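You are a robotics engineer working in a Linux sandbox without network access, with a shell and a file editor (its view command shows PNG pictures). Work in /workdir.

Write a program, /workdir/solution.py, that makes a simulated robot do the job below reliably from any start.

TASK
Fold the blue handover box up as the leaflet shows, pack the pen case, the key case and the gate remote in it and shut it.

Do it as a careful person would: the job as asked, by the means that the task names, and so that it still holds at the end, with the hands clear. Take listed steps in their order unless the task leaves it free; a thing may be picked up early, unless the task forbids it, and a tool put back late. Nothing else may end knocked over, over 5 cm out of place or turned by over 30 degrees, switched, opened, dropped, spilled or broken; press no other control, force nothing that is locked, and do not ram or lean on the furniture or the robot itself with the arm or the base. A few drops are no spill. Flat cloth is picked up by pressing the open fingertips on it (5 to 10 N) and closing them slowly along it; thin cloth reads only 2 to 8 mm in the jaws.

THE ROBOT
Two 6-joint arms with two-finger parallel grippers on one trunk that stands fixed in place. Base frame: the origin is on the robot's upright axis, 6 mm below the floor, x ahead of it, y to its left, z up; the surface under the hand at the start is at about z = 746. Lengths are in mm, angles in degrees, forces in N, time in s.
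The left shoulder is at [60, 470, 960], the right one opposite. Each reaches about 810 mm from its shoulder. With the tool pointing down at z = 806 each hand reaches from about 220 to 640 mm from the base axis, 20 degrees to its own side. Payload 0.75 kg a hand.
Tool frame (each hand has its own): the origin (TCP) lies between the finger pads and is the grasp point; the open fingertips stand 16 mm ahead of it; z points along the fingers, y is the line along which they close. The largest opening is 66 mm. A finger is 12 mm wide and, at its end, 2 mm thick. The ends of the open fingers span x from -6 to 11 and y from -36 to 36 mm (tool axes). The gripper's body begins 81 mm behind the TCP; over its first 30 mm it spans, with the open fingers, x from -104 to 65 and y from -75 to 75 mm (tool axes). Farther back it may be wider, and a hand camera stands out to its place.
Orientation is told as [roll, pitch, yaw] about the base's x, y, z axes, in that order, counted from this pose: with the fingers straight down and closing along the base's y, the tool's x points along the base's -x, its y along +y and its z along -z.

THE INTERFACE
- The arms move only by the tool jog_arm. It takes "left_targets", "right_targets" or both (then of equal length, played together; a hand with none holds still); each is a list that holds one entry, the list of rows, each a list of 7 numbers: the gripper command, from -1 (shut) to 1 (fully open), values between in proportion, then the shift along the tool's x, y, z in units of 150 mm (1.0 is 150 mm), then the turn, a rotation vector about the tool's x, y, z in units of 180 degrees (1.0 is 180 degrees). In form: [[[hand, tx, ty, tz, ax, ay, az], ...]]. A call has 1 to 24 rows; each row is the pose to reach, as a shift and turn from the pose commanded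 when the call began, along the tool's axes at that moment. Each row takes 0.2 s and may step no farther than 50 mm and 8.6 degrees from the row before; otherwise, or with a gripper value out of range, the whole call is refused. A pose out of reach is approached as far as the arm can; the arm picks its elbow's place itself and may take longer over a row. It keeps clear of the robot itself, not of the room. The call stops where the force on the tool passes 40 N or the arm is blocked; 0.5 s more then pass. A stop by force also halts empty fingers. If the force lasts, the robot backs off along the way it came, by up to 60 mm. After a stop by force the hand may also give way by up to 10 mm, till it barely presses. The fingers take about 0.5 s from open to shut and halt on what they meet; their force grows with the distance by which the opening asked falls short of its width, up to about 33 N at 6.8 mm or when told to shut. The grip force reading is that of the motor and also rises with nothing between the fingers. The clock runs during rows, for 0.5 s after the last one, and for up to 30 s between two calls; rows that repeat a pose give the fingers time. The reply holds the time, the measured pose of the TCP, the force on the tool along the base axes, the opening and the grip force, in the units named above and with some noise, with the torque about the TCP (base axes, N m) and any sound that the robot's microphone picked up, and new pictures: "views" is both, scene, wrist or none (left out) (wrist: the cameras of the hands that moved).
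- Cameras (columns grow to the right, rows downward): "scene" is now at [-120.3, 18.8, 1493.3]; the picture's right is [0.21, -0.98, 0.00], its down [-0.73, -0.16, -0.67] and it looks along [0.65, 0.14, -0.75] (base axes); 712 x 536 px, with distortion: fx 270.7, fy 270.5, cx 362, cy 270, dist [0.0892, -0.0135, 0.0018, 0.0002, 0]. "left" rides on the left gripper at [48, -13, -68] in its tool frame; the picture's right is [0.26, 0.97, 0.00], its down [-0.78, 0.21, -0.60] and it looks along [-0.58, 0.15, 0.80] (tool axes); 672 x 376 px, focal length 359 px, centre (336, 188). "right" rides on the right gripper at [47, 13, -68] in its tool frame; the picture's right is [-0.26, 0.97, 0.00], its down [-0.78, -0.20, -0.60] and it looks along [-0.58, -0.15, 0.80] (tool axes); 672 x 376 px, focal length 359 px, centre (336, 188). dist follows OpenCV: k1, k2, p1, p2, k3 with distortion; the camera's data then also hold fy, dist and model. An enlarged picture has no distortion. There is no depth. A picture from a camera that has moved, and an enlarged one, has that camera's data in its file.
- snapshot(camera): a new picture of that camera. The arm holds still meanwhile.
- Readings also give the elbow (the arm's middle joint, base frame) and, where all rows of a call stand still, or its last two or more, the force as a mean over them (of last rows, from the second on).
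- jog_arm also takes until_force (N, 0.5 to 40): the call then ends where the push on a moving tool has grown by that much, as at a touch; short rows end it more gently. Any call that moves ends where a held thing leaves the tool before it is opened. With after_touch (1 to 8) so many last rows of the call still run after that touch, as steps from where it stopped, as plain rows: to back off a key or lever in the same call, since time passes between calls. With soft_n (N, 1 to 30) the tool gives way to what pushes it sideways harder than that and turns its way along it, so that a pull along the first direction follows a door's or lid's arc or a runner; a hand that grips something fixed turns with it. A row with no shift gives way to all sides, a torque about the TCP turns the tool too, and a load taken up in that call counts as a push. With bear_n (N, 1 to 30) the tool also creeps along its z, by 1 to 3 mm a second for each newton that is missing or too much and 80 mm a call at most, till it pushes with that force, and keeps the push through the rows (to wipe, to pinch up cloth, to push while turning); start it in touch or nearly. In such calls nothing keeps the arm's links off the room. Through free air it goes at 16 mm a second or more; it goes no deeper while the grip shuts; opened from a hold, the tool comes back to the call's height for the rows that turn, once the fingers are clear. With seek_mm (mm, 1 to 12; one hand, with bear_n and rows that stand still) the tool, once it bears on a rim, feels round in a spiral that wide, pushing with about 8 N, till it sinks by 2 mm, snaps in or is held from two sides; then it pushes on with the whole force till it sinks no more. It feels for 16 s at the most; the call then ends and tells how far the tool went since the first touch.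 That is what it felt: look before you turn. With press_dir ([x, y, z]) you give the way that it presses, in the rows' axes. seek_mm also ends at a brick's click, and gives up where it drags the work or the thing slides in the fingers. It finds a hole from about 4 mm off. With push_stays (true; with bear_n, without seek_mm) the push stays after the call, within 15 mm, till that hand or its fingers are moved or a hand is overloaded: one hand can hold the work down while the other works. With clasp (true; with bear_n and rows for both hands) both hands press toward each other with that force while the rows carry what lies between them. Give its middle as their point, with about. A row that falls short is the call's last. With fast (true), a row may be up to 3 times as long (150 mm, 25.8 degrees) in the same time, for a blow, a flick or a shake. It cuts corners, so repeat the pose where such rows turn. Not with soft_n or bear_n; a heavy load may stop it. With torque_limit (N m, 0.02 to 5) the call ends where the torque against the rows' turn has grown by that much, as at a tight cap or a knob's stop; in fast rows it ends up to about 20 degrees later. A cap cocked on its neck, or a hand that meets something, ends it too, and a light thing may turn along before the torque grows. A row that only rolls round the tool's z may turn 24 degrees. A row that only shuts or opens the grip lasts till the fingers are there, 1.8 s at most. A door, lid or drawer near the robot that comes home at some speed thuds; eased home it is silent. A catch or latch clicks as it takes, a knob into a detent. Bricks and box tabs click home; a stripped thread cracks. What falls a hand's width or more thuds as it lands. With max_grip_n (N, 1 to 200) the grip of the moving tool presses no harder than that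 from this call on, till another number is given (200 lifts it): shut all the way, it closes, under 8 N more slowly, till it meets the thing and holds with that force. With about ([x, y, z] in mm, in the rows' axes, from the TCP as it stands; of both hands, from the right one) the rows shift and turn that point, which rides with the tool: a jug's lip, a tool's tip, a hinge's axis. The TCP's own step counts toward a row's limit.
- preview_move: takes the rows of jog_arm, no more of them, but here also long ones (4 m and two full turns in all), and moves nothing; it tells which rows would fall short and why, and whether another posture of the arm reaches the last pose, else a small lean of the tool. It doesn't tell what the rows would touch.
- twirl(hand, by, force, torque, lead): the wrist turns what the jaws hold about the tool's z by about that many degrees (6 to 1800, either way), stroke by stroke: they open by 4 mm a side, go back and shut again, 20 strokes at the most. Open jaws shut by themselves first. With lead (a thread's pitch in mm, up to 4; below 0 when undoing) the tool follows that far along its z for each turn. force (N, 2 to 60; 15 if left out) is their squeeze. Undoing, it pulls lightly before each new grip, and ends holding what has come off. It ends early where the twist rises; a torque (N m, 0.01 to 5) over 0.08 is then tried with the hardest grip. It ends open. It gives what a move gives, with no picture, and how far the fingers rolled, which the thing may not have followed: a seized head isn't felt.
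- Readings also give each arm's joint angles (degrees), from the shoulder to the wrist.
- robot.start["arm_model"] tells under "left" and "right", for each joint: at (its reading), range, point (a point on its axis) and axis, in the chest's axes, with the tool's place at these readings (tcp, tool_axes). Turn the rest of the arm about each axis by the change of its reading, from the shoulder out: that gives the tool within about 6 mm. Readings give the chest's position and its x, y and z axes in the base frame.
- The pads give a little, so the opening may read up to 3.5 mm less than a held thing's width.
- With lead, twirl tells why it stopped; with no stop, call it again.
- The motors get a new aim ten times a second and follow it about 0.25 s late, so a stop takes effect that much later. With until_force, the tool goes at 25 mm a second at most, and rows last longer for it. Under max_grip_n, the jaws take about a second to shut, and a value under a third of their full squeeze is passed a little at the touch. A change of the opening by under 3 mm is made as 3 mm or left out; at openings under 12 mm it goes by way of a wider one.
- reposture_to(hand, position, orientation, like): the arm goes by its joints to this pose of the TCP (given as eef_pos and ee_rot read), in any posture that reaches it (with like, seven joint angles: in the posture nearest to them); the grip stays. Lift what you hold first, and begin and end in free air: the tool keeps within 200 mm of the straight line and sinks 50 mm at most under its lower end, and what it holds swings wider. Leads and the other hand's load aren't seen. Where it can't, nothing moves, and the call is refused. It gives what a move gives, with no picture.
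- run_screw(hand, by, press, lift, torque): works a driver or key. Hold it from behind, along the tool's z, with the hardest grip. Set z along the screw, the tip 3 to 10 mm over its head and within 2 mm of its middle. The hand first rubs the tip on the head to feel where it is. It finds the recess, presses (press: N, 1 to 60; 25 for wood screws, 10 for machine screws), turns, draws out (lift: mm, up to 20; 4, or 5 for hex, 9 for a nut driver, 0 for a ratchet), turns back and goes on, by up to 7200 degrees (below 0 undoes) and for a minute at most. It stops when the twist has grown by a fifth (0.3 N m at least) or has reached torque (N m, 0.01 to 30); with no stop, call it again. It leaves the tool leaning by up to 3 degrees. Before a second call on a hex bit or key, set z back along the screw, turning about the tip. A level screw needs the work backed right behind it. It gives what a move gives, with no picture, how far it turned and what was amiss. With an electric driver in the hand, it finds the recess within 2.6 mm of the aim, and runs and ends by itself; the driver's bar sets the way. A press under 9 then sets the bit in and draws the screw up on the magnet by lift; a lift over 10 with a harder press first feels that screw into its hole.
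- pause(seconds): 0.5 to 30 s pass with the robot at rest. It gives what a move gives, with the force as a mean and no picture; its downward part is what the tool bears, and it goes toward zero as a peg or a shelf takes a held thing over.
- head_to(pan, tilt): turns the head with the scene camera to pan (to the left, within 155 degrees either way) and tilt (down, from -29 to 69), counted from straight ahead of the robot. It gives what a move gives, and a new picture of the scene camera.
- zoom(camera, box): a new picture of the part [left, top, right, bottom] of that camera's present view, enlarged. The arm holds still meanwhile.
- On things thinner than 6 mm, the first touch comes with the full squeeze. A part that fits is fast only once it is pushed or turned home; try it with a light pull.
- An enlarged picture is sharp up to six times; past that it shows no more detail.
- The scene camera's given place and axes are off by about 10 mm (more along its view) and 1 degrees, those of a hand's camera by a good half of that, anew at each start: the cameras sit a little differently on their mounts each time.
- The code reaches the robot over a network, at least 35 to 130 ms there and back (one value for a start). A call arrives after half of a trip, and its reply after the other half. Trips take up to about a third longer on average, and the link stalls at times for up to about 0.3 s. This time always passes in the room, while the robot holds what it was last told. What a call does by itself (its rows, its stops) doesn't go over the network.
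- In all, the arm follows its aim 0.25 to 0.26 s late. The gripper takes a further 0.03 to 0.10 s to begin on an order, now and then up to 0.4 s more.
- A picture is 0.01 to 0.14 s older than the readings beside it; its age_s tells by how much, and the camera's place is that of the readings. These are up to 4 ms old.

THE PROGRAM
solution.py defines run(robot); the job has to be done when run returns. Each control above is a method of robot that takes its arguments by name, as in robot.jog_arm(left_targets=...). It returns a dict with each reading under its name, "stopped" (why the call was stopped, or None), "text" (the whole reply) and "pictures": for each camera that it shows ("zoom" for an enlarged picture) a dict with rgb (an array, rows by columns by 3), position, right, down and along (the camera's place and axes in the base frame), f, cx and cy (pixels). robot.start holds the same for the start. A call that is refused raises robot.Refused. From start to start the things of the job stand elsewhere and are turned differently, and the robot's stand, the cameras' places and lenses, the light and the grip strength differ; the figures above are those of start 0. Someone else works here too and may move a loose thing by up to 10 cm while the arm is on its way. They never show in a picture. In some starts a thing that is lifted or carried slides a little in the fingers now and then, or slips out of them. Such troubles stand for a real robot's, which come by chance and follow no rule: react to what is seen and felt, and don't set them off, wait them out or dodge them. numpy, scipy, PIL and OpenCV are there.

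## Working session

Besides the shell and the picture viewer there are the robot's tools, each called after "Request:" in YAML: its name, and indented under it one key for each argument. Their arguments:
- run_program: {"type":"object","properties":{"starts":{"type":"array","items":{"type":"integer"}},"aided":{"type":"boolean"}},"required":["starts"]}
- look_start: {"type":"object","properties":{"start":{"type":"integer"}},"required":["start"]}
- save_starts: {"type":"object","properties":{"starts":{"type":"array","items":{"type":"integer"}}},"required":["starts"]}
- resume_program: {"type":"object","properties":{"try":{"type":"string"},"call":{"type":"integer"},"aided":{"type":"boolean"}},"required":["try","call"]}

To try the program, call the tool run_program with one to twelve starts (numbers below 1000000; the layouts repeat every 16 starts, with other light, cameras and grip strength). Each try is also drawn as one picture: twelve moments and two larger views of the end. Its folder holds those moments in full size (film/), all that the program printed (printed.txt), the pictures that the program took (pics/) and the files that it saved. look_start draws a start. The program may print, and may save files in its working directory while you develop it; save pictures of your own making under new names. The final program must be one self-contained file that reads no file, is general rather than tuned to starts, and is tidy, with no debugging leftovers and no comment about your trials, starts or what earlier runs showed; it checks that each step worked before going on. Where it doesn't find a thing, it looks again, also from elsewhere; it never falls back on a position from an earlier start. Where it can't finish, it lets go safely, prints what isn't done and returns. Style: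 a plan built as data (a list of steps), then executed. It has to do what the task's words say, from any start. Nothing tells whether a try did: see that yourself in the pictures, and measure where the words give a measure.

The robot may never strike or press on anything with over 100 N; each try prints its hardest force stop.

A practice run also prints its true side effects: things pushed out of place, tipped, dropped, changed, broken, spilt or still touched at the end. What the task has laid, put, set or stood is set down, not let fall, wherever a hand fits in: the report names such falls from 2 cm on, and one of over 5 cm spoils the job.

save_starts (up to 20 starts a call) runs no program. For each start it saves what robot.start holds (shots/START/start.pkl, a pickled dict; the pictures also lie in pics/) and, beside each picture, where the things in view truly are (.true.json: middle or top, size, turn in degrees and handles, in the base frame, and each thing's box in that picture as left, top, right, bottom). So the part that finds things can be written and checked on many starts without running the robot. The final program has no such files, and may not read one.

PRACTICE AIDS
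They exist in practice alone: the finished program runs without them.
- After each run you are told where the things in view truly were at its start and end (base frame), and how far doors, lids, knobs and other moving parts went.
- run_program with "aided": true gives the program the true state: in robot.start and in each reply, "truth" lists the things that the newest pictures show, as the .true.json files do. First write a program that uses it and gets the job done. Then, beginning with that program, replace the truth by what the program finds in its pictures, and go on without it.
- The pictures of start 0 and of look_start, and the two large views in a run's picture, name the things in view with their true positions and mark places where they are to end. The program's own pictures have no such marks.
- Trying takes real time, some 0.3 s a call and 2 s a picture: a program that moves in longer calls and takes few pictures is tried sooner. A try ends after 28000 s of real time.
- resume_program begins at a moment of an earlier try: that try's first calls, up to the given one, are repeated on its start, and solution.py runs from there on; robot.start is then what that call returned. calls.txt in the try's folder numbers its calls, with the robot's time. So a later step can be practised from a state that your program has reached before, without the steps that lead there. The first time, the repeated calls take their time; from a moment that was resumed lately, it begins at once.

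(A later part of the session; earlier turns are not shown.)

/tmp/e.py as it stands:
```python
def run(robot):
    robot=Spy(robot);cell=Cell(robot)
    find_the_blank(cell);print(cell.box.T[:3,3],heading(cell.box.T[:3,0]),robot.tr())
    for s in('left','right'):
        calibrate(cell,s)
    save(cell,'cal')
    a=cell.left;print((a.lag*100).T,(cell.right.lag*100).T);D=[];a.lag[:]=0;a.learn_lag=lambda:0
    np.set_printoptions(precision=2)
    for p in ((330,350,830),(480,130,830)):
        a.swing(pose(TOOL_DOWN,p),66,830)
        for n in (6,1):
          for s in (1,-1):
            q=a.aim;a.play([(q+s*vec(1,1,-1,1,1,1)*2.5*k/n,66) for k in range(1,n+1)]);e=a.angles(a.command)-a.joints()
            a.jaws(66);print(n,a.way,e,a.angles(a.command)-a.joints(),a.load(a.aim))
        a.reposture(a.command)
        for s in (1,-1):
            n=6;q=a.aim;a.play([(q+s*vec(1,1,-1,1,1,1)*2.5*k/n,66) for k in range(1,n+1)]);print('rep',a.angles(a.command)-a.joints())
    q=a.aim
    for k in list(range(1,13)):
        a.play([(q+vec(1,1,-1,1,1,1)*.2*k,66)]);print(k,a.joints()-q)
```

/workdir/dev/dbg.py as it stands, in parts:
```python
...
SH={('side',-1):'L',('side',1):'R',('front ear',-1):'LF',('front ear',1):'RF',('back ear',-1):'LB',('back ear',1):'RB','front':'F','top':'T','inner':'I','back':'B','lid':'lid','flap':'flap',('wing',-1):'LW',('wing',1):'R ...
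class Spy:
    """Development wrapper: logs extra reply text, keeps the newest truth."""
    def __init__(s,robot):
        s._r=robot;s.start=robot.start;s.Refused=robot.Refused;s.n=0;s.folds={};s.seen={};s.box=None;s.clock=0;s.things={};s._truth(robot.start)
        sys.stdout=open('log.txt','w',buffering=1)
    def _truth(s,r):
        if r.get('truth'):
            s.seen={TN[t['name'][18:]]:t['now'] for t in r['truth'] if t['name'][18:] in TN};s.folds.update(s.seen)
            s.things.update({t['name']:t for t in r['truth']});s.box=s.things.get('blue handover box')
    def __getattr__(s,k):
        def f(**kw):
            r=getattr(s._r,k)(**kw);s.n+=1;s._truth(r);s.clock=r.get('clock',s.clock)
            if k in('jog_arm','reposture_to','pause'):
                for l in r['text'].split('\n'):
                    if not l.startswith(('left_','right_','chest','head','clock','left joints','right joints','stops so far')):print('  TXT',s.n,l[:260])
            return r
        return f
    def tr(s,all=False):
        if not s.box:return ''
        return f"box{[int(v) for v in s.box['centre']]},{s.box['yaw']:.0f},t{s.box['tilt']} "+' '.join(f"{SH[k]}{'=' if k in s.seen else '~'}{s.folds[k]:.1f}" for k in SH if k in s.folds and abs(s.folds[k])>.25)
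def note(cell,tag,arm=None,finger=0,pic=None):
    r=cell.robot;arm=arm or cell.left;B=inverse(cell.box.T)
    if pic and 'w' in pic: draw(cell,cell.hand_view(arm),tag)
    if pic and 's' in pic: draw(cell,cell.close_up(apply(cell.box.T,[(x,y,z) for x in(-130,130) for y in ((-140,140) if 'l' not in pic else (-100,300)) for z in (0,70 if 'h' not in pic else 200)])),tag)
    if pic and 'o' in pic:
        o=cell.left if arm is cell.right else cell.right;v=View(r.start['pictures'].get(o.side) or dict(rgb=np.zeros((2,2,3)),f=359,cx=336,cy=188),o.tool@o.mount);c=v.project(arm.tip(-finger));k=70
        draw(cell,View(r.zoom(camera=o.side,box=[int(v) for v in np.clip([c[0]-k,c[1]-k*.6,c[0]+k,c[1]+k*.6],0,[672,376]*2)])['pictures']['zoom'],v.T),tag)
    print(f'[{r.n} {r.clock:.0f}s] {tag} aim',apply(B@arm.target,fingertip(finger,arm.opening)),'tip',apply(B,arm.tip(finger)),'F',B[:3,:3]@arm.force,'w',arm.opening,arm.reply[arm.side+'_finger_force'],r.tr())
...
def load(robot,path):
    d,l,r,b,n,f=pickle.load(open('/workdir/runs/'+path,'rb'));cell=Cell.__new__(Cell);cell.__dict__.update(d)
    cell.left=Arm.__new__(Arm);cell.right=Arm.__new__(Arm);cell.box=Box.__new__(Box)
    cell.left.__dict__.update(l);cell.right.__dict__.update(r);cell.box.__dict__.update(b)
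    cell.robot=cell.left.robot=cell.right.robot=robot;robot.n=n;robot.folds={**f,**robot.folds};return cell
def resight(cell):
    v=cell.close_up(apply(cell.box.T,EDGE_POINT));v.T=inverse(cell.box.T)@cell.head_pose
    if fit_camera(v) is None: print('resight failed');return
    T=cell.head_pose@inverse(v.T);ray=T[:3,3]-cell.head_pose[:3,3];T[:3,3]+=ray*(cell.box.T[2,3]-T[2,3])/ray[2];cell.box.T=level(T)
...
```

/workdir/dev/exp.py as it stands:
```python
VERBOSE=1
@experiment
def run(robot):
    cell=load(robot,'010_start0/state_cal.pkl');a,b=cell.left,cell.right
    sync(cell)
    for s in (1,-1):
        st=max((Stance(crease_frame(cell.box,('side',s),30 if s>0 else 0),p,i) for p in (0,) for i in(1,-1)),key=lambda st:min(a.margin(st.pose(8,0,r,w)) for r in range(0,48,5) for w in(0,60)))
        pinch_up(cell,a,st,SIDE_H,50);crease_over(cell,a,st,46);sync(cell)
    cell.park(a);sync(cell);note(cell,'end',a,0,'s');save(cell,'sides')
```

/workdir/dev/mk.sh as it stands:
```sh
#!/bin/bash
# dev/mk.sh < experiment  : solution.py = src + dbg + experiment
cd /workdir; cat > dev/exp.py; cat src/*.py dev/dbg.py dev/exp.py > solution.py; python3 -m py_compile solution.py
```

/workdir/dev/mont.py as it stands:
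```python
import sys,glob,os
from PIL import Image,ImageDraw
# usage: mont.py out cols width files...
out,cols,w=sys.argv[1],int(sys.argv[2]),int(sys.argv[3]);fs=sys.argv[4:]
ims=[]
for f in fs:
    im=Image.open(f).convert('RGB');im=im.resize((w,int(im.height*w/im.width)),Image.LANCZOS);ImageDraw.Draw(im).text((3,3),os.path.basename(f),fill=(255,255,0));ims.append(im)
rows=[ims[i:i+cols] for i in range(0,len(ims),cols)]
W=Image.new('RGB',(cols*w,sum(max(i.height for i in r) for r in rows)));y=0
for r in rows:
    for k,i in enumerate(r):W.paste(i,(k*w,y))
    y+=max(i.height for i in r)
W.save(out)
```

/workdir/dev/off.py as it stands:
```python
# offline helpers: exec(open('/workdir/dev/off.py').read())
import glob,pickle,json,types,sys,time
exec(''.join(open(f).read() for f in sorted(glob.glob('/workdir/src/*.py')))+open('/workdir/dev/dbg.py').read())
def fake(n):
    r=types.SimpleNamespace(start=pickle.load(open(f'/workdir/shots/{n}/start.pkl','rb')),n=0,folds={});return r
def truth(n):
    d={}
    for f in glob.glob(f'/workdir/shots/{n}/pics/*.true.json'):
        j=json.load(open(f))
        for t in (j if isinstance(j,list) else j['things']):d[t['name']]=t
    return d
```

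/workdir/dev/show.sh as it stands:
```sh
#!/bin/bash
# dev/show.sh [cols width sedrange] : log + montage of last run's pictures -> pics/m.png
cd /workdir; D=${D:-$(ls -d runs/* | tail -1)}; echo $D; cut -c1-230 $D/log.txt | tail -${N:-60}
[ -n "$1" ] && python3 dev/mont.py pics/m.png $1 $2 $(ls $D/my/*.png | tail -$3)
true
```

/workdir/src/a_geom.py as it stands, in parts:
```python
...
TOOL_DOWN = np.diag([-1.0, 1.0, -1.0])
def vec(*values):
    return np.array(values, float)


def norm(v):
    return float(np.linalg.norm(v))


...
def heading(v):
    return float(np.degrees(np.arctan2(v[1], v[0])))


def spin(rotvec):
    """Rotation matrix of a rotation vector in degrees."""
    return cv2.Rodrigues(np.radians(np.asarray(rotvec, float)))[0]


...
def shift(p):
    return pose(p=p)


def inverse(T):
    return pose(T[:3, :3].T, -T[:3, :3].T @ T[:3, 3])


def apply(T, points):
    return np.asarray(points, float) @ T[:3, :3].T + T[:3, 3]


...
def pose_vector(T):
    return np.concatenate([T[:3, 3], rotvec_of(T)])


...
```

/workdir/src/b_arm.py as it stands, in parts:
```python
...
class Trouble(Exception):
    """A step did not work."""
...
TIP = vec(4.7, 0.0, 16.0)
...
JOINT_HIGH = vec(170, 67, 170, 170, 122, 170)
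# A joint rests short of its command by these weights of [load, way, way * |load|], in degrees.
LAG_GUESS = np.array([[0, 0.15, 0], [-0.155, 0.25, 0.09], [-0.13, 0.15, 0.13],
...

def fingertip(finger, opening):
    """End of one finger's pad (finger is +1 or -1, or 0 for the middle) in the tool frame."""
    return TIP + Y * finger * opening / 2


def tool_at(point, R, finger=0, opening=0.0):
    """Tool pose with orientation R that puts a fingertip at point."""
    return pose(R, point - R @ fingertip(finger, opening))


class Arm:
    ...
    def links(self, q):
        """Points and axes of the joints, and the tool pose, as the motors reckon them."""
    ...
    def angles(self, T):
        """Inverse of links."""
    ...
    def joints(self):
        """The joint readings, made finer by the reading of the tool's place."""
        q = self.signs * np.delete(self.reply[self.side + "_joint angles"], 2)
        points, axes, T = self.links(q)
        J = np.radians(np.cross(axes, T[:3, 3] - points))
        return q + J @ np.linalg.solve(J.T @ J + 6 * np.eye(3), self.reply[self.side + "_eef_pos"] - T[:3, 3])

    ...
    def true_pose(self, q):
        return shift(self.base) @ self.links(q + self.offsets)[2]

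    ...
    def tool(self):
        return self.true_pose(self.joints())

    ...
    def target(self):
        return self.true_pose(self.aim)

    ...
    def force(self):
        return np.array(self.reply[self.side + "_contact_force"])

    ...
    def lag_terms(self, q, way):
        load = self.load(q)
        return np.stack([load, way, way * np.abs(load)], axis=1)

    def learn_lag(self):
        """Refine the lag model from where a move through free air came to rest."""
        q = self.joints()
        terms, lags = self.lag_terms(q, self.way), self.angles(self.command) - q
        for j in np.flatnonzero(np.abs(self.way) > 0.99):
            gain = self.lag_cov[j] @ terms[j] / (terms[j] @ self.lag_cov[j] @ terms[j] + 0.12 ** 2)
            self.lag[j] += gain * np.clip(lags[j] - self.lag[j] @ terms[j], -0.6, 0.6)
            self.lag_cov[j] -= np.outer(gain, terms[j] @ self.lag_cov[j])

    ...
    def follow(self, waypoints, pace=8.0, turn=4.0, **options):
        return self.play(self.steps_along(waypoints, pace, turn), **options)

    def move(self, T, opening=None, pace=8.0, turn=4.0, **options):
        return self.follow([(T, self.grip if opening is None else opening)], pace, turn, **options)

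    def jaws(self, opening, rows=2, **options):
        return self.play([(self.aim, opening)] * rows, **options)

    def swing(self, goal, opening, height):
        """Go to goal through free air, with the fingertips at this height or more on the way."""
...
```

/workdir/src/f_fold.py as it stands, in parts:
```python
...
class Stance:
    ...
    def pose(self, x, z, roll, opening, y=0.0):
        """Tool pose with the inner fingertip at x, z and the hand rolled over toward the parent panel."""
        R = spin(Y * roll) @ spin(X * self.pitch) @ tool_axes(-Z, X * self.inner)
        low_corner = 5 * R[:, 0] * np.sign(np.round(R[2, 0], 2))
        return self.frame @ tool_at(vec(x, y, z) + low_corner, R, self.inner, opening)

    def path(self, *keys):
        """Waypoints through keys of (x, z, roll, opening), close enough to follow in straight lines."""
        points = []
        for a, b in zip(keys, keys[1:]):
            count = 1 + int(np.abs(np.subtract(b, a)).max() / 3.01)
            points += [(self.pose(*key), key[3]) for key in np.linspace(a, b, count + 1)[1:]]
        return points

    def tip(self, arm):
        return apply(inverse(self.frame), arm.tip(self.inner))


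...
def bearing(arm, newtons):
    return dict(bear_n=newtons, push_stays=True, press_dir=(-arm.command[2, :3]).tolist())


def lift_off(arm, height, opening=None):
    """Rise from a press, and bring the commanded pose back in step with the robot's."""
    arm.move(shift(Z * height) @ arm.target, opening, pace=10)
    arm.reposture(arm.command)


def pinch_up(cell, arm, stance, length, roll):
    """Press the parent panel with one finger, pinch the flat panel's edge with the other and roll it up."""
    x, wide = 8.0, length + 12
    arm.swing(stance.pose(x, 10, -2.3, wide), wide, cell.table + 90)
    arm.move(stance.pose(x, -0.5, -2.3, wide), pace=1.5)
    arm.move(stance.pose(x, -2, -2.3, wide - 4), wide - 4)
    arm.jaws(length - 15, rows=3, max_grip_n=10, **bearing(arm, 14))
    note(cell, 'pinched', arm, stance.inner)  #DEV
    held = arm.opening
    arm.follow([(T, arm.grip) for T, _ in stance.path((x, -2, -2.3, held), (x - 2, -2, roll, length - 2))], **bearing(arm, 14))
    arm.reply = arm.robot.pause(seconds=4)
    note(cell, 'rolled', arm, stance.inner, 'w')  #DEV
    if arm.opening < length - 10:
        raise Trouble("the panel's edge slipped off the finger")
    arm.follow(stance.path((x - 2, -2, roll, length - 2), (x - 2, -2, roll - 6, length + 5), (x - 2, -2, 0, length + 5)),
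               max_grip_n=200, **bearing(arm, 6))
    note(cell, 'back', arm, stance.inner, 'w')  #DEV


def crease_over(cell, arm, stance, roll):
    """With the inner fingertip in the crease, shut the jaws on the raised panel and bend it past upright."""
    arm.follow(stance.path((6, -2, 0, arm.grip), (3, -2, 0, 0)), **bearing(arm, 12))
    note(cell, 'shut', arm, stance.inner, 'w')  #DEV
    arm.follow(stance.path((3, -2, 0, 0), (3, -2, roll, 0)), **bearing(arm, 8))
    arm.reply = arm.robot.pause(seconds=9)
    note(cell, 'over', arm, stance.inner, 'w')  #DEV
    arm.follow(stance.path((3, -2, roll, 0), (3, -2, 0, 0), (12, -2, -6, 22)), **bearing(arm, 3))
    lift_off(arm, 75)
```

```bash
cd /workdir && cat > dev/sub.py <<'E'
def sub(f,a,b):
    import os
    f=f if f[0]=='/' else '/workdir/src/'+f if os.path.exists('/workdir/src/'+f) else '/workdir/dev/'+f
    s=open(f).read()
    if s.count(a)!=1:print('!!! SUB FAILED',s.count(a),f,a[:70]);return
    open(f,'w').write(s.replace(a,b))
def redef(f,name,code):
    """replace (or append) a top-level def/class, or with 'Class.method' a method"""
    import ast,os
    f='/workdir/src/'+f if os.path.exists('/workdir/src/'+f) else '/workdir/dev/'+f
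    s=open(f).read();L=s.split('\n');body=ast.parse(s).body;code=code.strip('\n');end=len(L)-1;gap=['','']
    if '.' in name:
        c,name=name.split('.');c=[n for n in body if getattr(n,'name',0)==c][0];body=c.body;end=c.end_lineno;gap=['']
    n=[n for n in body if getattr(n,'name',0)==name]
    if n:
        a=min([n[0].lineno]+[d.lineno for d in n[0].decorator_list])-1
        if code:L[a:n[0].end_lineno]=code.split('\n')
        else:del L[a-len(gap):n[0].end_lineno]
    else:L[end:end]=gap+code.split('\n')
    open(f,'w').write('\n'.join(L))
E
cat > dev/ed.sh <<'E'
#!/bin/bash
cd /workdir; cat > /tmp/ed.py; python3 -c "exec(open('dev/sub.py').read());exec(open('/tmp/ed.py').read())"
E
chmod +x dev/*.sh
dev/ed.sh <<'E'
f='b_arm.py'
s=open('src/b_arm.py').read();sub(f,s[s.index('# A joint rests'):s.index('\n\n\ndef fingertip')],'''# A joint rests short of its command by these weights of [load, way, way * |load|, 1], in degrees.
LAG_GUESS = np.array([[0, 0.15, 0, 0], [-0.155, 0.25, 0.08, 0], [-0.13, 0.15, 0.12, 0],
                      [-0.3, 0.15, 0, 0], [-0.3, 0.25, 0, 0], [0, 0.2, 0, 0]])
LAG_DOUBT = np.array([[0.01, 0.03, 0.01, 0.02], [0.04, 0.1, 0.03, 0.02], [0.05, 0.1, 0.04, 0.02],
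                      [0.2, 0.04, 0.05, 0.02], [0.2, 0.04, 0.05, 0.02], [0.01, 0.04, 0.01, 0.02]])
LAG_DRIFT = np.diag([0, 0.05, 0, 0.025]) ** 2''')
sub(f,"way * np.abs(load)], axis=1)","way * np.abs(load), np.ones(6)], axis=1)")
sub(f,"+ 0.12 ** 2)","+ 0.04 ** 2)")
sub(f,'''        q = self.joints()
        terms, lags =''','''        q = self.joints()
        self.lag_cov += LAG_DRIFT
        terms, lags =''')
redef(f,'Arm.settle','''
    def settle(self, within=1.0):
        """In free air, bring the tool to within so many millimetres of its target."""
        for _ in range(5):
            miss = pose_vector(inverse(self.target) @ self.tool)
            print('   settle', self.side, miss) if VERBOSE else 0  #DEV
            if norm(miss[:3]) < within and norm(miss[3:]) < within / 2:
                return
            short = self.aim - self.joints()
            self.way = np.where(np.abs(short) > 0.05, np.sign(short), self.way)
            self.jaws(self.grip)
            self.learn_lag()
''')
sub('dbg.py',"class Spy:","VERBOSE=0\nclass Spy:")
sub('dbg.py',"robot.folds={**f,**robot.folds};return cell","""robot.folds={**f,**robot.folds}
    for m in(cell.left,cell.right):
        if m.lag.shape!=LAG_GUESS.shape:m.lag=LAG_GUESS.copy();m.lag_cov=np.array([np.diag(d**2) for d in LAG_DOUBT])
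    return cell""")
f='f_fold.py'
redef(f,'pinch_up','''def pinch_up(cell, arm, stance, length, roll):
    """Press the parent panel with one finger, pinch the flat panel's edge with the other and roll it up."""
    x, wide, dip = 7.0, length + 15, -2.2
    arm.swing(stance.pose(x, 9, dip, wide), wide, cell.table + 90)
    arm.settle()
    arm.move(stance.pose(x, 1, dip, wide), pace=2)
    arm.jaws(wide, rows=3, **bearing(arm, 12))
    note(cell, 'pressed', arm, stance.inner)  #DEV
    dip += np.clip(dip - stance.roll(arm), -2, 2)
    print('  roll', stance.roll(arm), dip)  #DEV
    arm.move(stance.pose(x, 1, dip, length + x + 1), length + x + 1, pace=1, **bearing(arm, 12))
    arm.jaws(length - 15, rows=3, max_grip_n=10, **bearing(arm, 14))
    note(cell, f'pinched {stance.roll(arm):.1f}', arm, stance.inner, 'w')  #DEV
    if arm.opening < length - 4:
        raise Trouble("the finger missed the panel's edge")
    arm.follow([(T, arm.grip) for T, _ in stance.path((x, 1, dip, length + x), (x - 2, 1, roll, length - 2))], **bearing(arm, 14))
    arm.reply = arm.robot.pause(seconds=4)
    note(cell, 'rolled', arm, stance.inner, 'w')  #DEV
    if arm.opening < length - 10:
        raise Trouble("the panel's edge slipped off the finger")
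    arm.follow(stance.path((x - 2, 1, roll, length - 2), (x - 2, 1, roll - 6, length + 5), (x - 2, 1, 0, length + 5)),
               max_grip_n=200, **bearing(arm, 6))
    note(cell, 'back', arm, stance.inner, 'w')  #DEV
''')
redef(f,'crease_over','''def crease_over(cell, arm, stance, roll):
    """With the inner fingertip in the crease, shut the jaws on the raised panel and bend it past upright."""
    arm.follow(stance.path((5, 1, 0, arm.grip), (3, 1, 0, 0)), **bearing(arm, 12))
    note(cell, 'shut', arm, stance.inner)  #DEV
    arm.follow(stance.path((3, 1, 0, 0), (3, 1, roll, 0)), **bearing(arm, 8))
    arm.reply = arm.robot.pause(seconds=9)
    note(cell, 'over', arm, stance.inner)  #DEV
    arm.follow(stance.path((3, 1, roll, 0), (3, 1, 0, 0), (3, 1, -3, 24)), **bearing(arm, 3))
    arm.move(stance.pose(7, 12, -3, 28), 28)
    lift_off(arm, 70)
''')
redef(f,'Stance.roll','''    def roll(self, arm):
        closing = self.frame[:3, :3].T @ arm.tool[:3, 1] * self.inner
        return heading(vec(closing[0], -closing[2]))
''')
E
cp dev/exp.py /tmp/e.py; dev/mk.sh < /tmp/e.py
```

```text
(no output)
```

Request:
resume_program:
  try: "010_start0"
  call: 40
  aided: true

```text
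start 0: the program ran to its end; ended at 108 s after 14 calls; force stops 0; side effects: keybox right side is still touched; picture: runs/027_start0/film.png
truly, at the start (base frame, mm): blue handover box middle [463.0, 194.0, 748.0], turned -6.0 degrees; pen case middle [538.0, -149.0, 761.0], turned -81.0 degrees; blue handover box inside top [464.0, 196.0, 749.0], turned -6.0 degrees; key case middle [408.0, -139.0, 761.0], turned -78.0 degrees; gate remote middle [477.0, -176.0, 760.0], turned -90.0 degrees; blue handover box left front ear middle [333.0, 103.0, 748.0], turned to -0.0 degrees (shut 90.0, open 0.0); blue handover box left side middle [344.0, 207.0, 748.0], turned to 0.0 degrees (shut 90.0, open 0.0); handover goods tray middle [475.0, -156.0, 751.0], turned -83.0 degrees; blue handover box front wall middle [452.0, 90.0, 748.0], turned to -0.0 degrees (shut 90.0, open 0.0); blue handover box wall top middle [449.0, 61.0, 748.0], turned to -0.0 degrees (shut 90.0, open 0.0); blue handover box left back ear middle [356.0, 311.0, 748.0], turned to 0.0 degrees (shut 90.0, open 0.0); blue handover box inner wall middle [446.0, 33.0, 748.0], turned to -0.0 degrees (shut 90.0, open 0.0); blue handover box back wall middle [475.0, 298.0, 748.0], turned to -0.0 degrees (shut 90.0, open 0.0); blue handover box right front ear middle [571.0, 77.0, 748.0], turned to -0.0 degrees (shut 90.0, open 0.0); blue handover box right side middle [582.0, 181.0, 748.0], turned to 0.0 degrees (shut 90.0, open 0.0); blue handover box left lid wing middle [377.0, 412.0, 748.0], turned to 0.0 degrees (shut 90.0, open 0.0)
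truly, at the end (base frame, mm): blue handover box middle [464.0, 192.0, 748.0], turned -6.0 degrees; gate remote middle [477.0, -176.0, 760.0], turned -90.0 degrees; blue handover box right side middle [583.0, 179.0, 748.0], turned to -0.0 degrees (shut 90.0, open 0.0); blue handover box right front ear middle [571.0, 75.0, 748.0], turned to 0.0 degrees (shut 90.0, open 0.0); blue handover box front wall middle [452.0, 88.0, 748.0], turned to 0.0 degrees (shut 90.0, open 0.0); handover goods tray middle [475.0, -156.0, 751.0], turned -83.0 degrees
truly, parts that move: blue handover box left front ear turns from 90 (shut) to 0 (open) degrees: -0 at the start, -0 to -0 on the way, -0 at the end; blue handover box left side turns from 90 (shut) to 0 (open) degrees: 0 at the start, 0 to 0 on the way, -0 at the end; blue handover box front wall turns from 90 (shut) to 0 (open) degrees: -0 at the start, -0 to -0 on the way, 0 at the end; blue handover box wall top turns from 90 (shut) to 0 (open) degrees: -0 at the start, -0 to -0 on the way, 0 at the end; blue handover box left back ear turns from 90 (shut) to 0 (open) degrees: 0 at the start, 0 to 0 on the way, 0 at the end; blue handover box inner wall turns from 90 (shut) to 0 (open) degrees: -0 at the start, -0 to -0 on the way, 0 at the end; blue handover box back wall turns from 90 (shut) to 0 (open) degrees: -0 at the start, -0 to -0 on the way, 0 at the end; blue handover box right front ear turns from 90 (shut) to 0 (open) degrees: -0 at the start, -0 to -0 on the way, 0 at the end
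```

```bash
cd /workdir && dev/show.sh 3 500 9
```

```text
runs/027_start0
[41] sync box[463, 194, 748],-6,t0 
   settle left [-3.2  0.2 -1.3  0.  -0.1  0.4]
   settle left [-1.1  1.4  0.8 -0.2 -0.1  0.2]
   settle left [-0.5  1.1 -2.5 -0.3 -0.1 -0.1]
   settle left [ 1.3 -2.2  6.8  0.2  0.2  0. ]
   settle left [ 1.2 -1.   0.3  0.2  0.3 -0.1]
[50 101s] pressed aim [86.9 30.   2.5] tip [86.4 30.7  2.5] F [ 2.3 -0.  12.8] w 66.0 0.1 box[463, 194, 748],-6,t0 
  roll -2.2886325795192874 -2.111367420480713
[53 106s] pinched 0.4 aim [98.6 30.   2.1] tip [108.1  28.4   2.5] F [-13.7   5.2  17.2] w 35.6 3.7 box[464, 192, 748],-6,t0 
Traceback (most recent call last):
  File "solution.py", line 860, in run
    try: f(robot)
         ~^^^^^^^
  File "solution.py", line 890, in run
    pinch_up(cell,a,st,SIDE_H,50);crease_over(cell,a,st,46);sync(cell)
    ~~~~~~~~^^^^^^^^^^^^^^^^^^^^^
  File "solution.py", line 767, in pinch_up
    raise Trouble("the finger missed the panel's edge")
<run_path>.Trouble: the finger missed the panel's edge
```

```bash
cd /workdir && python3 - <<'E'
exec(open('/workdir/dev/off.py').read())
sys.path.insert(0,'dev');from servo import rd
np.set_printoptions(precision=2)
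cell=load(fake(0),'010_start0/state_cal.pkl');a=cell.left;B=inverse(cell.box.T)
for run in ('027*',):
  for d in rd(run):
    T=B@a.true_pose(d['q']);A=B@a.true_pose(d['aim'])
    print(d['n'],'mid',apply(T,TIP),'aim',apply(A,TIP),'roll',np.degrees(T[2,1]).round(2),np.degrees(A[2,1]).round(2),d['F'],'cmd-aim',(d['cmd']-d['aim'])[:3],'q-aim',(d['q']-d['aim']),d['way'][:3])
E
```

```text
42 mid [120.08  27.12  12.23] aim [119.69  30.07  11.45] roll -2.2 -2.2 [-7.3  4.2  2. ] cmd-aim [-0.15 -0.45 -1.01] q-aim [-0.22  0.56 -1.29 -0.11  0.69  0.14] [-1.  1. -1.]
43 mid [120.18  26.72  10.49] aim [119.88  30.     9.24] roll -2.21 -2.2 [-9.5  4.2  1.5] cmd-aim [-0.15 -0.45 -1.01] q-aim [-0.25  0.54 -1.33 -0.12  0.75  0.13] [-1.  1. -1.]
44 mid [121.29  28.86   8.35] aim [119.88  30.     9.24] roll -2.0 -2.2 [ 7.8 -4.1 -2.8] cmd-aim [ 0.05 -2.57  0.11] q-aim [-0.05  0.53 -0.89 -0.02  0.15  0.13] [ 1. -1.  1.]
45 mid [121.18  29.49  11.69] aim [119.88  30.     9.24] roll -1.88 -2.2 [12.7 -6.4 -2.8] cmd-aim [ 0.09 -3.09  0.69] q-aim [-0.   -0.15 -0.19 -0.01 -0.   -0.07] [ 1. -1.  1.]
46 mid [117.36  31.33   2.56] aim [119.88  30.     9.24] roll -2.41 -2.2 [ 5.3 -2.  -0.6] cmd-aim [ 0.09 -1.03  0.84] q-aim [ 0.   -0.29  1.9   0.09 -1.35  0.03] [1. 1. 1.]
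47 mid [118.82  31.29   9.05] aim [119.88  30.     9.24] roll -2.37 -2.2 [-4.4  2.4  1.2] cmd-aim [ 0.09 -0.78 -0.26] q-aim [ 0.01 -0.23  0.5   0.2  -0.03 -0.07] [ 1.  1. -1.]
48 mid [118.89  30.9    9.28] aim [119.88  30.     9.24] roll -2.38 -2.2 [-3.   1.6  0.9] cmd-aim [ 0.08 -0.61 -0.7 ] q-aim [ 0.01 -0.19  0.38  0.1   0.03 -0.07] [ 1.  1. -1.]
49 mid [119.2   30.82   1.34] aim [119.88  30.     1.24] roll -2.3 -2.2 [ 4.7 -1.9  9.2] cmd-aim [ 0.07 -0.47  0.62] q-aim [ 0.12 -0.39  0.77 -0.2  -0.34  0.12] [1. 1. 1.]
50 mid [119.33  30.77   1.21] aim [119.88  30.     1.24] roll -2.29 -2.2 [ 2.3 -0.3 12.8] cmd-aim [ 0.07 -0.47  0.62] q-aim [ 0.16 -0.39  0.79 -0.29 -0.41  0.12] [1. 1. 1.]
51 mid [120.44  29.73   1.81] aim [116.38  30.     1.42] roll -1.11 -2.11 [ 6.5 -1.7  7.6] cmd-aim [ 0.03 -3.18  0.62] q-aim [ 0.23 -0.28  0.46 -0.33 -1.35  0.33] [-1. -1.  1.]
52 mid [125.86  28.48   2.58] aim [116.38  30.     1.42] roll 0.41 -2.11 [-13.    6.7  17.2] cmd-aim [ 0.03 -3.18  0.62] q-aim [ 0.25 -0.54  0.83 -0.22 -3.05 -0.07] [-1. -1.  1.]
```

View /workdir/pics/m.png

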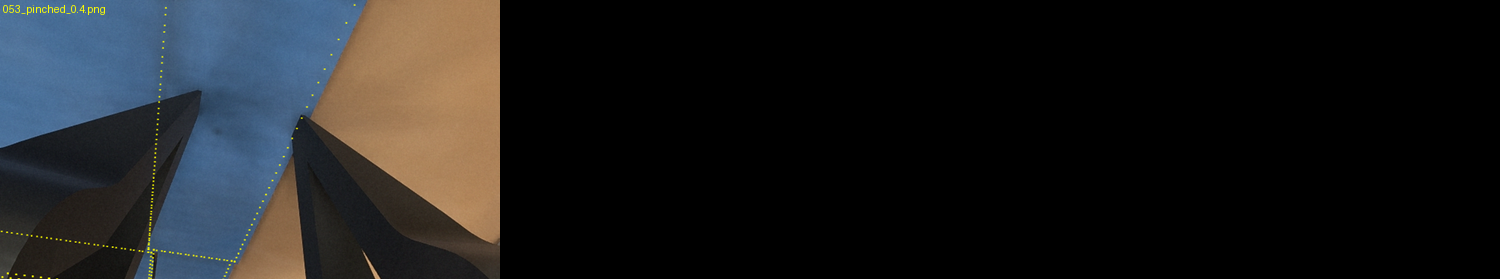

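```bash
cd /workdir && dev/mk.sh <<'E'
def raw(a,q,n=2):
    T=a.links(q)[2];m=pose_vector(inverse(a.command)@T);a.command=T
    a.reply=a.robot.jog_arm(**{a.side+'_targets':[[[-1,*(m[:3]/150).tolist(),*(m[3:]/180).tolist()]]*n]})
@experiment
def run(robot):
    cell=load(robot,'010_start0/state_cal.pkl');a,b=cell.left,cell.right
    out=[]
    for p in (vec(560,470,cell.table),vec(440,560,cell.table)):
        R=spin(Z*90)@TOOL_DOWN
        a.swing(tool_at(p+Z*12,R),0,cell.table+90)
        q=a.angles(a.command)
        def go(tag):
            raw(a,q);j=a.joints();P,A,T=a.links(j);M=np.array(a.reply['left_torque'])
            out.append((tag,q.copy(),j,a.force,np.cross(A,T[:3,3]-P)@a.force/1000+A@M,a.tip()-p))
        for k in range(30):
            q[1]+=.3;go(1)
            if a.force[2]>24:break
        for j,d in((0,.3),(4,.4),(2,.3)):
            for s in [1]*3+[-1]*6+[1]*3:
                q[j]+=d*s;go(j)
        for k in range(16):
            q[1]-=.3;go(1)
        a.aim=a.joints();a.move(shift(Z*40)@a.target)
        pickle.dump(out,open('id.pkl','wb'))
E
```

```text
(no output)
```

Request:
resume_program:
  try: "010_start0"
  call: 40

```text
start 0: the program ran to its end; ended at 230 s after 131 calls; force stops 0; side effects: none; picture: runs/028_start0/film.png
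truly, at the start (base frame, mm): blue handover box middle [463.0, 194.0, 748.0], turned -6.0 degrees; pen case middle [538.0, -149.0, 761.0], turned -81.0 degrees; blue handover box inside top [464.0, 196.0, 749.0], turned -6.0 degrees; key case middle [408.0, -139.0, 761.0], turned -78.0 degrees; gate remote middle [477.0, -176.0, 760.0], turned -90.0 degrees; blue handover box left front ear middle [333.0, 103.0, 748.0], turned to -0.0 degrees (shut 90.0, open 0.0); blue handover box left side middle [344.0, 207.0, 748.0], turned to 0.0 degrees (shut 90.0, open 0.0); handover goods tray middle [475.0, -156.0, 751.0], turned -83.0 degrees; blue handover box front wall middle [452.0, 90.0, 748.0], turned to -0.0 degrees (shut 90.0, open 0.0); blue handover box wall top middle [449.0, 61.0, 748.0], turned to -0.0 degrees (shut 90.0, open 0.0); blue handover box left back ear middle [356.0, 311.0, 748.0], turned to 0.0 degrees (shut 90.0, open 0.0); blue handover box inner wall middle [446.0, 33.0, 748.0], turned to -0.0 degrees (shut 90.0, open 0.0); blue handover box back wall middle [475.0, 298.0, 748.0], turned to -0.0 degrees (shut 90.0, open 0.0); blue handover box right front ear middle [571.0, 77.0, 748.0], turned to -0.0 degrees (shut 90.0, open 0.0); blue handover box right side middle [582.0, 181.0, 748.0], turned to 0.0 degrees (shut 90.0, open 0.0); blue handover box left lid wing middle [377.0, 412.0, 748.0], turned to 0.0 degrees (shut 90.0, open 0.0)
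truly, at the end (base frame, mm): blue handover box middle [463.0, 194.0, 748.0], turned -6.0 degrees; gate remote middle [477.0, -176.0, 760.0], turned -90.0 degrees; blue handover box lid flap middle [496.0, 492.0, 748.0], turned to 0.0 degrees (shut 90.0, open 0.0); blue handover box left lid wing middle [377.0, 412.0, 748.0], turned to -0.0 degrees (shut 90.0, open 0.0); blue handover box lid middle [485.0, 397.0, 748.0], turned to 0.0 degrees (shut 90.0, open 0.0); blue handover box right lid wing middle [594.0, 389.0, 748.0], turned to 0.1 degrees (shut 90.0, open 0.0); blue handover box left back ear middle [356.0, 311.0, 748.0], turned to 0.0 degrees (shut 90.0, open 0.0); blue handover box back wall middle [475.0, 298.0, 748.0], turned to -0.0 degrees (shut 90.0, open 0.0)
truly, parts that move: blue handover box left front ear turns from 90 (shut) to 0 (open) degrees: -0 at the start, -0 to -0 on the way, -0 at the end; blue handover box left side turns from 90 (shut) to 0 (open) degrees: 0 at the start, 0 to 0 on the way, -0 at the end; blue handover box front wall turns from 90 (shut) to 0 (open) degrees: -0 at the start, -0 to -0 on the way, -0 at the end; blue handover box wall top turns from 90 (shut) to 0 (open) degrees: -0 at the start, -0 to -0 on the way, -0 at the end; blue handover box left back ear turns from 90 (shut) to 0 (open) degrees: 0 at the start, 0 to 0 on the way, 0 at the end; blue handover box inner wall turns from 90 (shut) to 0 (open) degrees: -0 at the start, -0 to -0 on the way, -0 at the end; blue handover box back wall turns from 90 (shut) to 0 (open) degrees: -0 at the start, -0 to -0 on the way, -0 at the end; blue handover box right front ear turns from 90 (shut) to 0 (open) degrees: -0 at the start, -0 to -0 on the way, 0 at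 the end
```

```bash
cd /workdir && dev/show.sh; python3 - <<'E'
import pickle,glob,numpy as np
np.set_printoptions(suppress=True,linewidth=220,precision=1)
out=pickle.load(open(sorted(glob.glob('runs/*/id.pkl'))[-1],'rb'))
for j,c,q,F,t,p in out[:70]:print(j,'%.2f %.2f e%.2f t%.2f'%(c[j],q[j],c[j]-q[j],t[j]),F,p)
E
```

```text
runs/028_start0
1 43.97 44.24 e-0.27 t-0.71 [-0.4 -0.1  1.8] [-2.1 -2.2  8.9]
1 44.27 44.52 e-0.25 t-0.81 [0.9 0.9 1.6] [-2.5 -2.2  6.4]
1 44.57 44.76 e-0.19 t-1.00 [-2.3  0.3  2.5] [-3.8 -1.9  3.9]
1 44.87 44.76 e0.11 t-2.03 [-3.6 -0.2  5.2] [-3.8 -1.9  3.9]
1 45.17 44.77 e0.40 t-3.12 [-0.2  0.2  6.6] [-3.8 -1.9  3.8]
1 45.47 44.77 e0.70 t-5.02 [-2.1  0.1 10.9] [-3.8 -1.9  3.8]
1 45.77 44.89 e0.88 t-6.54 [-5.9  0.3 15.1] [-3.7 -1.8  3.6]
1 46.07 44.90 e1.18 t-8.34 [-2.8 -0.1 18.2] [-3.6 -1.8  3.6]
1 46.37 45.06 e1.32 t-9.23 [-7.1 -0.9 20.9] [-3.5 -1.8  3.5]
1 46.67 45.04 e1.63 t-10.48 [-5.  -1.  23.4] [-3.5 -1.7  3.4]
1 46.97 45.06 e1.92 t-11.48 [-7.7 -0.1 25.7] [-3.4 -1.8  3.4]
0 2.84 2.63 e0.21 t-0.58 [-4.  -1.3 24.8] [-3.5 -1.7  3.4]
0 3.14 2.63 e0.51 t-0.87 [-3.4 -1.8 27.1] [-3.4 -1.7  3.4]
0 3.44 2.63 e0.81 t-0.74 [-4.3 -1.5 26.7] [-3.3 -1.7  3.4]
0 3.14 2.63 e0.51 t-0.59 [-3.8 -1.2 26.8] [-3.2 -1.8  3.4]
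0 2.84 2.60 e0.24 t-1.01 [-3.9 -2.1 26.5] [-3.2 -1.7  3.4]
0 2.54 2.58 e-0.04 t0.28 [-6.4  0.3 27.6] [-3.2 -1.7  3.4]
0 2.24 2.53 e-0.29 t0.02 [-8.  -0.1 27. ] [-3.2 -1.7  3.4]
0 1.94 2.53 e-0.59 t0.76 [-4.3  1.4 27.9] [-3.2 -1.7  3.4]
0 1.64 2.53 e-0.89 t1.16 [-2.1  2.2 26.8] [-3.2 -1.7  3.5]
0 1.94 2.53 e-0.59 t0.89 [-5.2  1.6 26.6] [-3.2 -1.7  3.4]
0 2.24 2.53 e-0.29 t0.21 [-2.9  0.3 26.1] [-3.2 -1.7  3.4]
0 2.54 2.58 e-0.03 t-0.00 [-1.5  0.1 26.8] [-3.2 -1.7  3.4]
4 58.19 58.34 e-0.15 t1.14 [-5.5 -0.7 27.3] [-3.1 -1.7  3.4]
4 58.59 58.42 e0.17 t0.45 [-2.4  0.5 23.4] [-3.3 -1.7  3.6]
4 58.99 58.42 e0.57 t-0.19 [ 1.5 -0.2 22.5] [-3.3 -1.7  3.6]
4 58.59 58.42 e0.17 t0.48 [-2.7  0.3 23.9] [-3.3 -1.7  3.6]
4 58.19 58.49 e-0.30 t0.51 [-0.8 -0.5 22.2] [-3.3 -1.7  3.6]
4 57.79 58.41 e-0.62 t0.89 [-2.4  0.  25.3] [-3.2 -1.7  3.5]
4 57.39 58.41 e-1.02 t1.77 [-7.  -0.7 26.4] [-3.2 -1.7  3.5]
4 56.99 58.22 e-1.23 t2.08 [-8.2  0.1 31.5] [-3.  -1.6  3.3]
4 56.59 57.90 e-1.31 t2.55 [-9.8 -0.3 35.5] [-2.8 -1.6  3.1]
4 56.99 57.91 e-0.92 t2.51 [-11.2  -0.8  33.7] [-2.8 -1.6  3.2]
4 57.39 58.03 e-0.63 t2.45 [-11.8  -0.1  29.4] [-2.9 -1.7  3.3]
4 57.79 58.14 e-0.35 t2.00 [-9.9 -0.5 26.8] [-2.9 -1.7  3.5]
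2 78.76 78.19 e0.57 t-5.69 [-1.7  0.2 26.6] [-2.9 -1.7  3.5]
2 79.06 78.20 e0.86 t-6.06 [-2.3  0.2 27.9] [-3.  -1.7  3.5]
2 79.36 78.33 e1.03 t-8.23 [ 3.1 -0.3 29.7] [-3.  -1.6  3.4]
2 79.06 78.30 e0.76 t-5.52 [-4.7  0.1 28.7] [-2.9 -1.6  3.4]
2 78.76 78.04 e0.71 t-6.37 [-0.9  0.  28.3] [-2.9 -1.6  3.4]
2 78.46 78.01 e0.45 t-3.57 [-8.4 -0.5 26.6] [-3.  -1.7  3.5]
2 78.16 77.93 e0.23 t-2.80 [-9.2 -0.9 25.2] [-3.  -1.7  3.5]
2 77.86 77.87 e-0.01 t-2.31 [-10.4  -0.7  25.4] [-2.9 -1.7  3.5]
2 77.56 77.48 e0.08 t-0.95 [-14.9   0.1  25.8] [-2.7 -1.7  3.2]
2 77.86 77.48 e0.38 t-3.74 [-7.3 -0.4 27.4] [-2.7 -1.7  3.2]
2 78.16 77.57 e0.58 t-5.61 [-3.9  0.8 29.8] [-2.7 -1.7  3.1]
2 78.46 77.90 e0.56 t-6.05 [-3.3  0.2 30.4] [-2.7 -1.6  3.3]
1 46.67 45.22 e1.45 t-10.75 [-8.2  0.3 24.5] [-2.8 -1.7  3.3]
1 46.37 45.19 e1.19 t-11.32 [-1.6  0.2 23.7] [-2.8 -1.7  3.3]
1 46.07 45.19 e0.88 t-8.84 [-6.8 -0.6 20. ] [-2.9 -1.7  3.4]
1 45.77 45.18 e0.60 t-9.26 [-2.1 -0.1 19.6] [-2.8 -1.8  3.4]
1 45.47 45.17 e0.30 t-7.79 [-4.7 -0.8 17.2] [-2.9 -1.8  3.4]
1 45.17 45.17 e0.00 t-7.78 [ 0.   0.  15.8] [-2.9 -1.8  3.4]
1 44.87 45.01 e-0.14 t-5.73 [ 2.3 -0.1 11. ] [-3.  -1.9  3.5]
1 44.57 45.00 e-0.43 t-4.57 [-3.4 -0.7 10.1] [-3.  -1.9  3.6]
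1 44.27 45.00 e-0.73 t-4.43 [ 0.2 -0.6  8.5] [-3.  -1.9  3.6]
1 43.97 45.00 e-1.03 t-3.38 [3.2 0.2 5.6] [-3.  -1.9  3.6]
1 43.67 44.86 e-1.19 t-2.88 [5.8 1.8 3.9] [-3.  -1.9  3.7]
1 43.37 44.86 e-1.48 t-1.47 [ 4.1 -0.7  1. ] [-3.3 -1.8  3.6]
1 43.07 44.87 e-1.80 t0.78 [ 1.   0.7 -2.3] [-4.4 -1.9  3.7]
1 42.77 44.81 e-2.04 t-0.09 [ 6.4  0.  -2. ] [-4.1 -1.7  3.7]
1 42.47 44.82 e-2.35 t1.16 [ 1.4  1.1 -3.2] [-4.6 -1.5  3.7]
1 42.17 44.18 e-2.01 t0.25 [ 7.7  0.3 -3. ] [-2.2 -1.9  9.2]
1 28.78 28.99 e-0.21 t-0.89 [0.6 0.2 2.4] [-0.5  0.8  9.4]
1 29.08 29.39 e-0.31 t-0.19 [-2.3  0.3  1.6] [-2.4  0.1  6.6]
1 29.38 29.78 e-0.40 t-0.17 [-3.  -1.   1.6] [-4.4 -0.4  3.6]
1 29.68 30.10 e-0.42 t-0.39 [-2.1 -0.6  2.3] [-5.8 -0.8  1.3]
1 29.98 30.26 e-0.28 t-0.84 [-1.8  0.2  3.2] [-6.  -0.8  0.4]
1 30.28 30.31 e-0.03 t-2.31 [-4.3 -1.1  7.8] [-6.  -0.6  0.3]
1 30.58 30.32 e0.26 t-4.12 [-1.8 -0.3 11.8] [-6.  -0.7  0.3]
```

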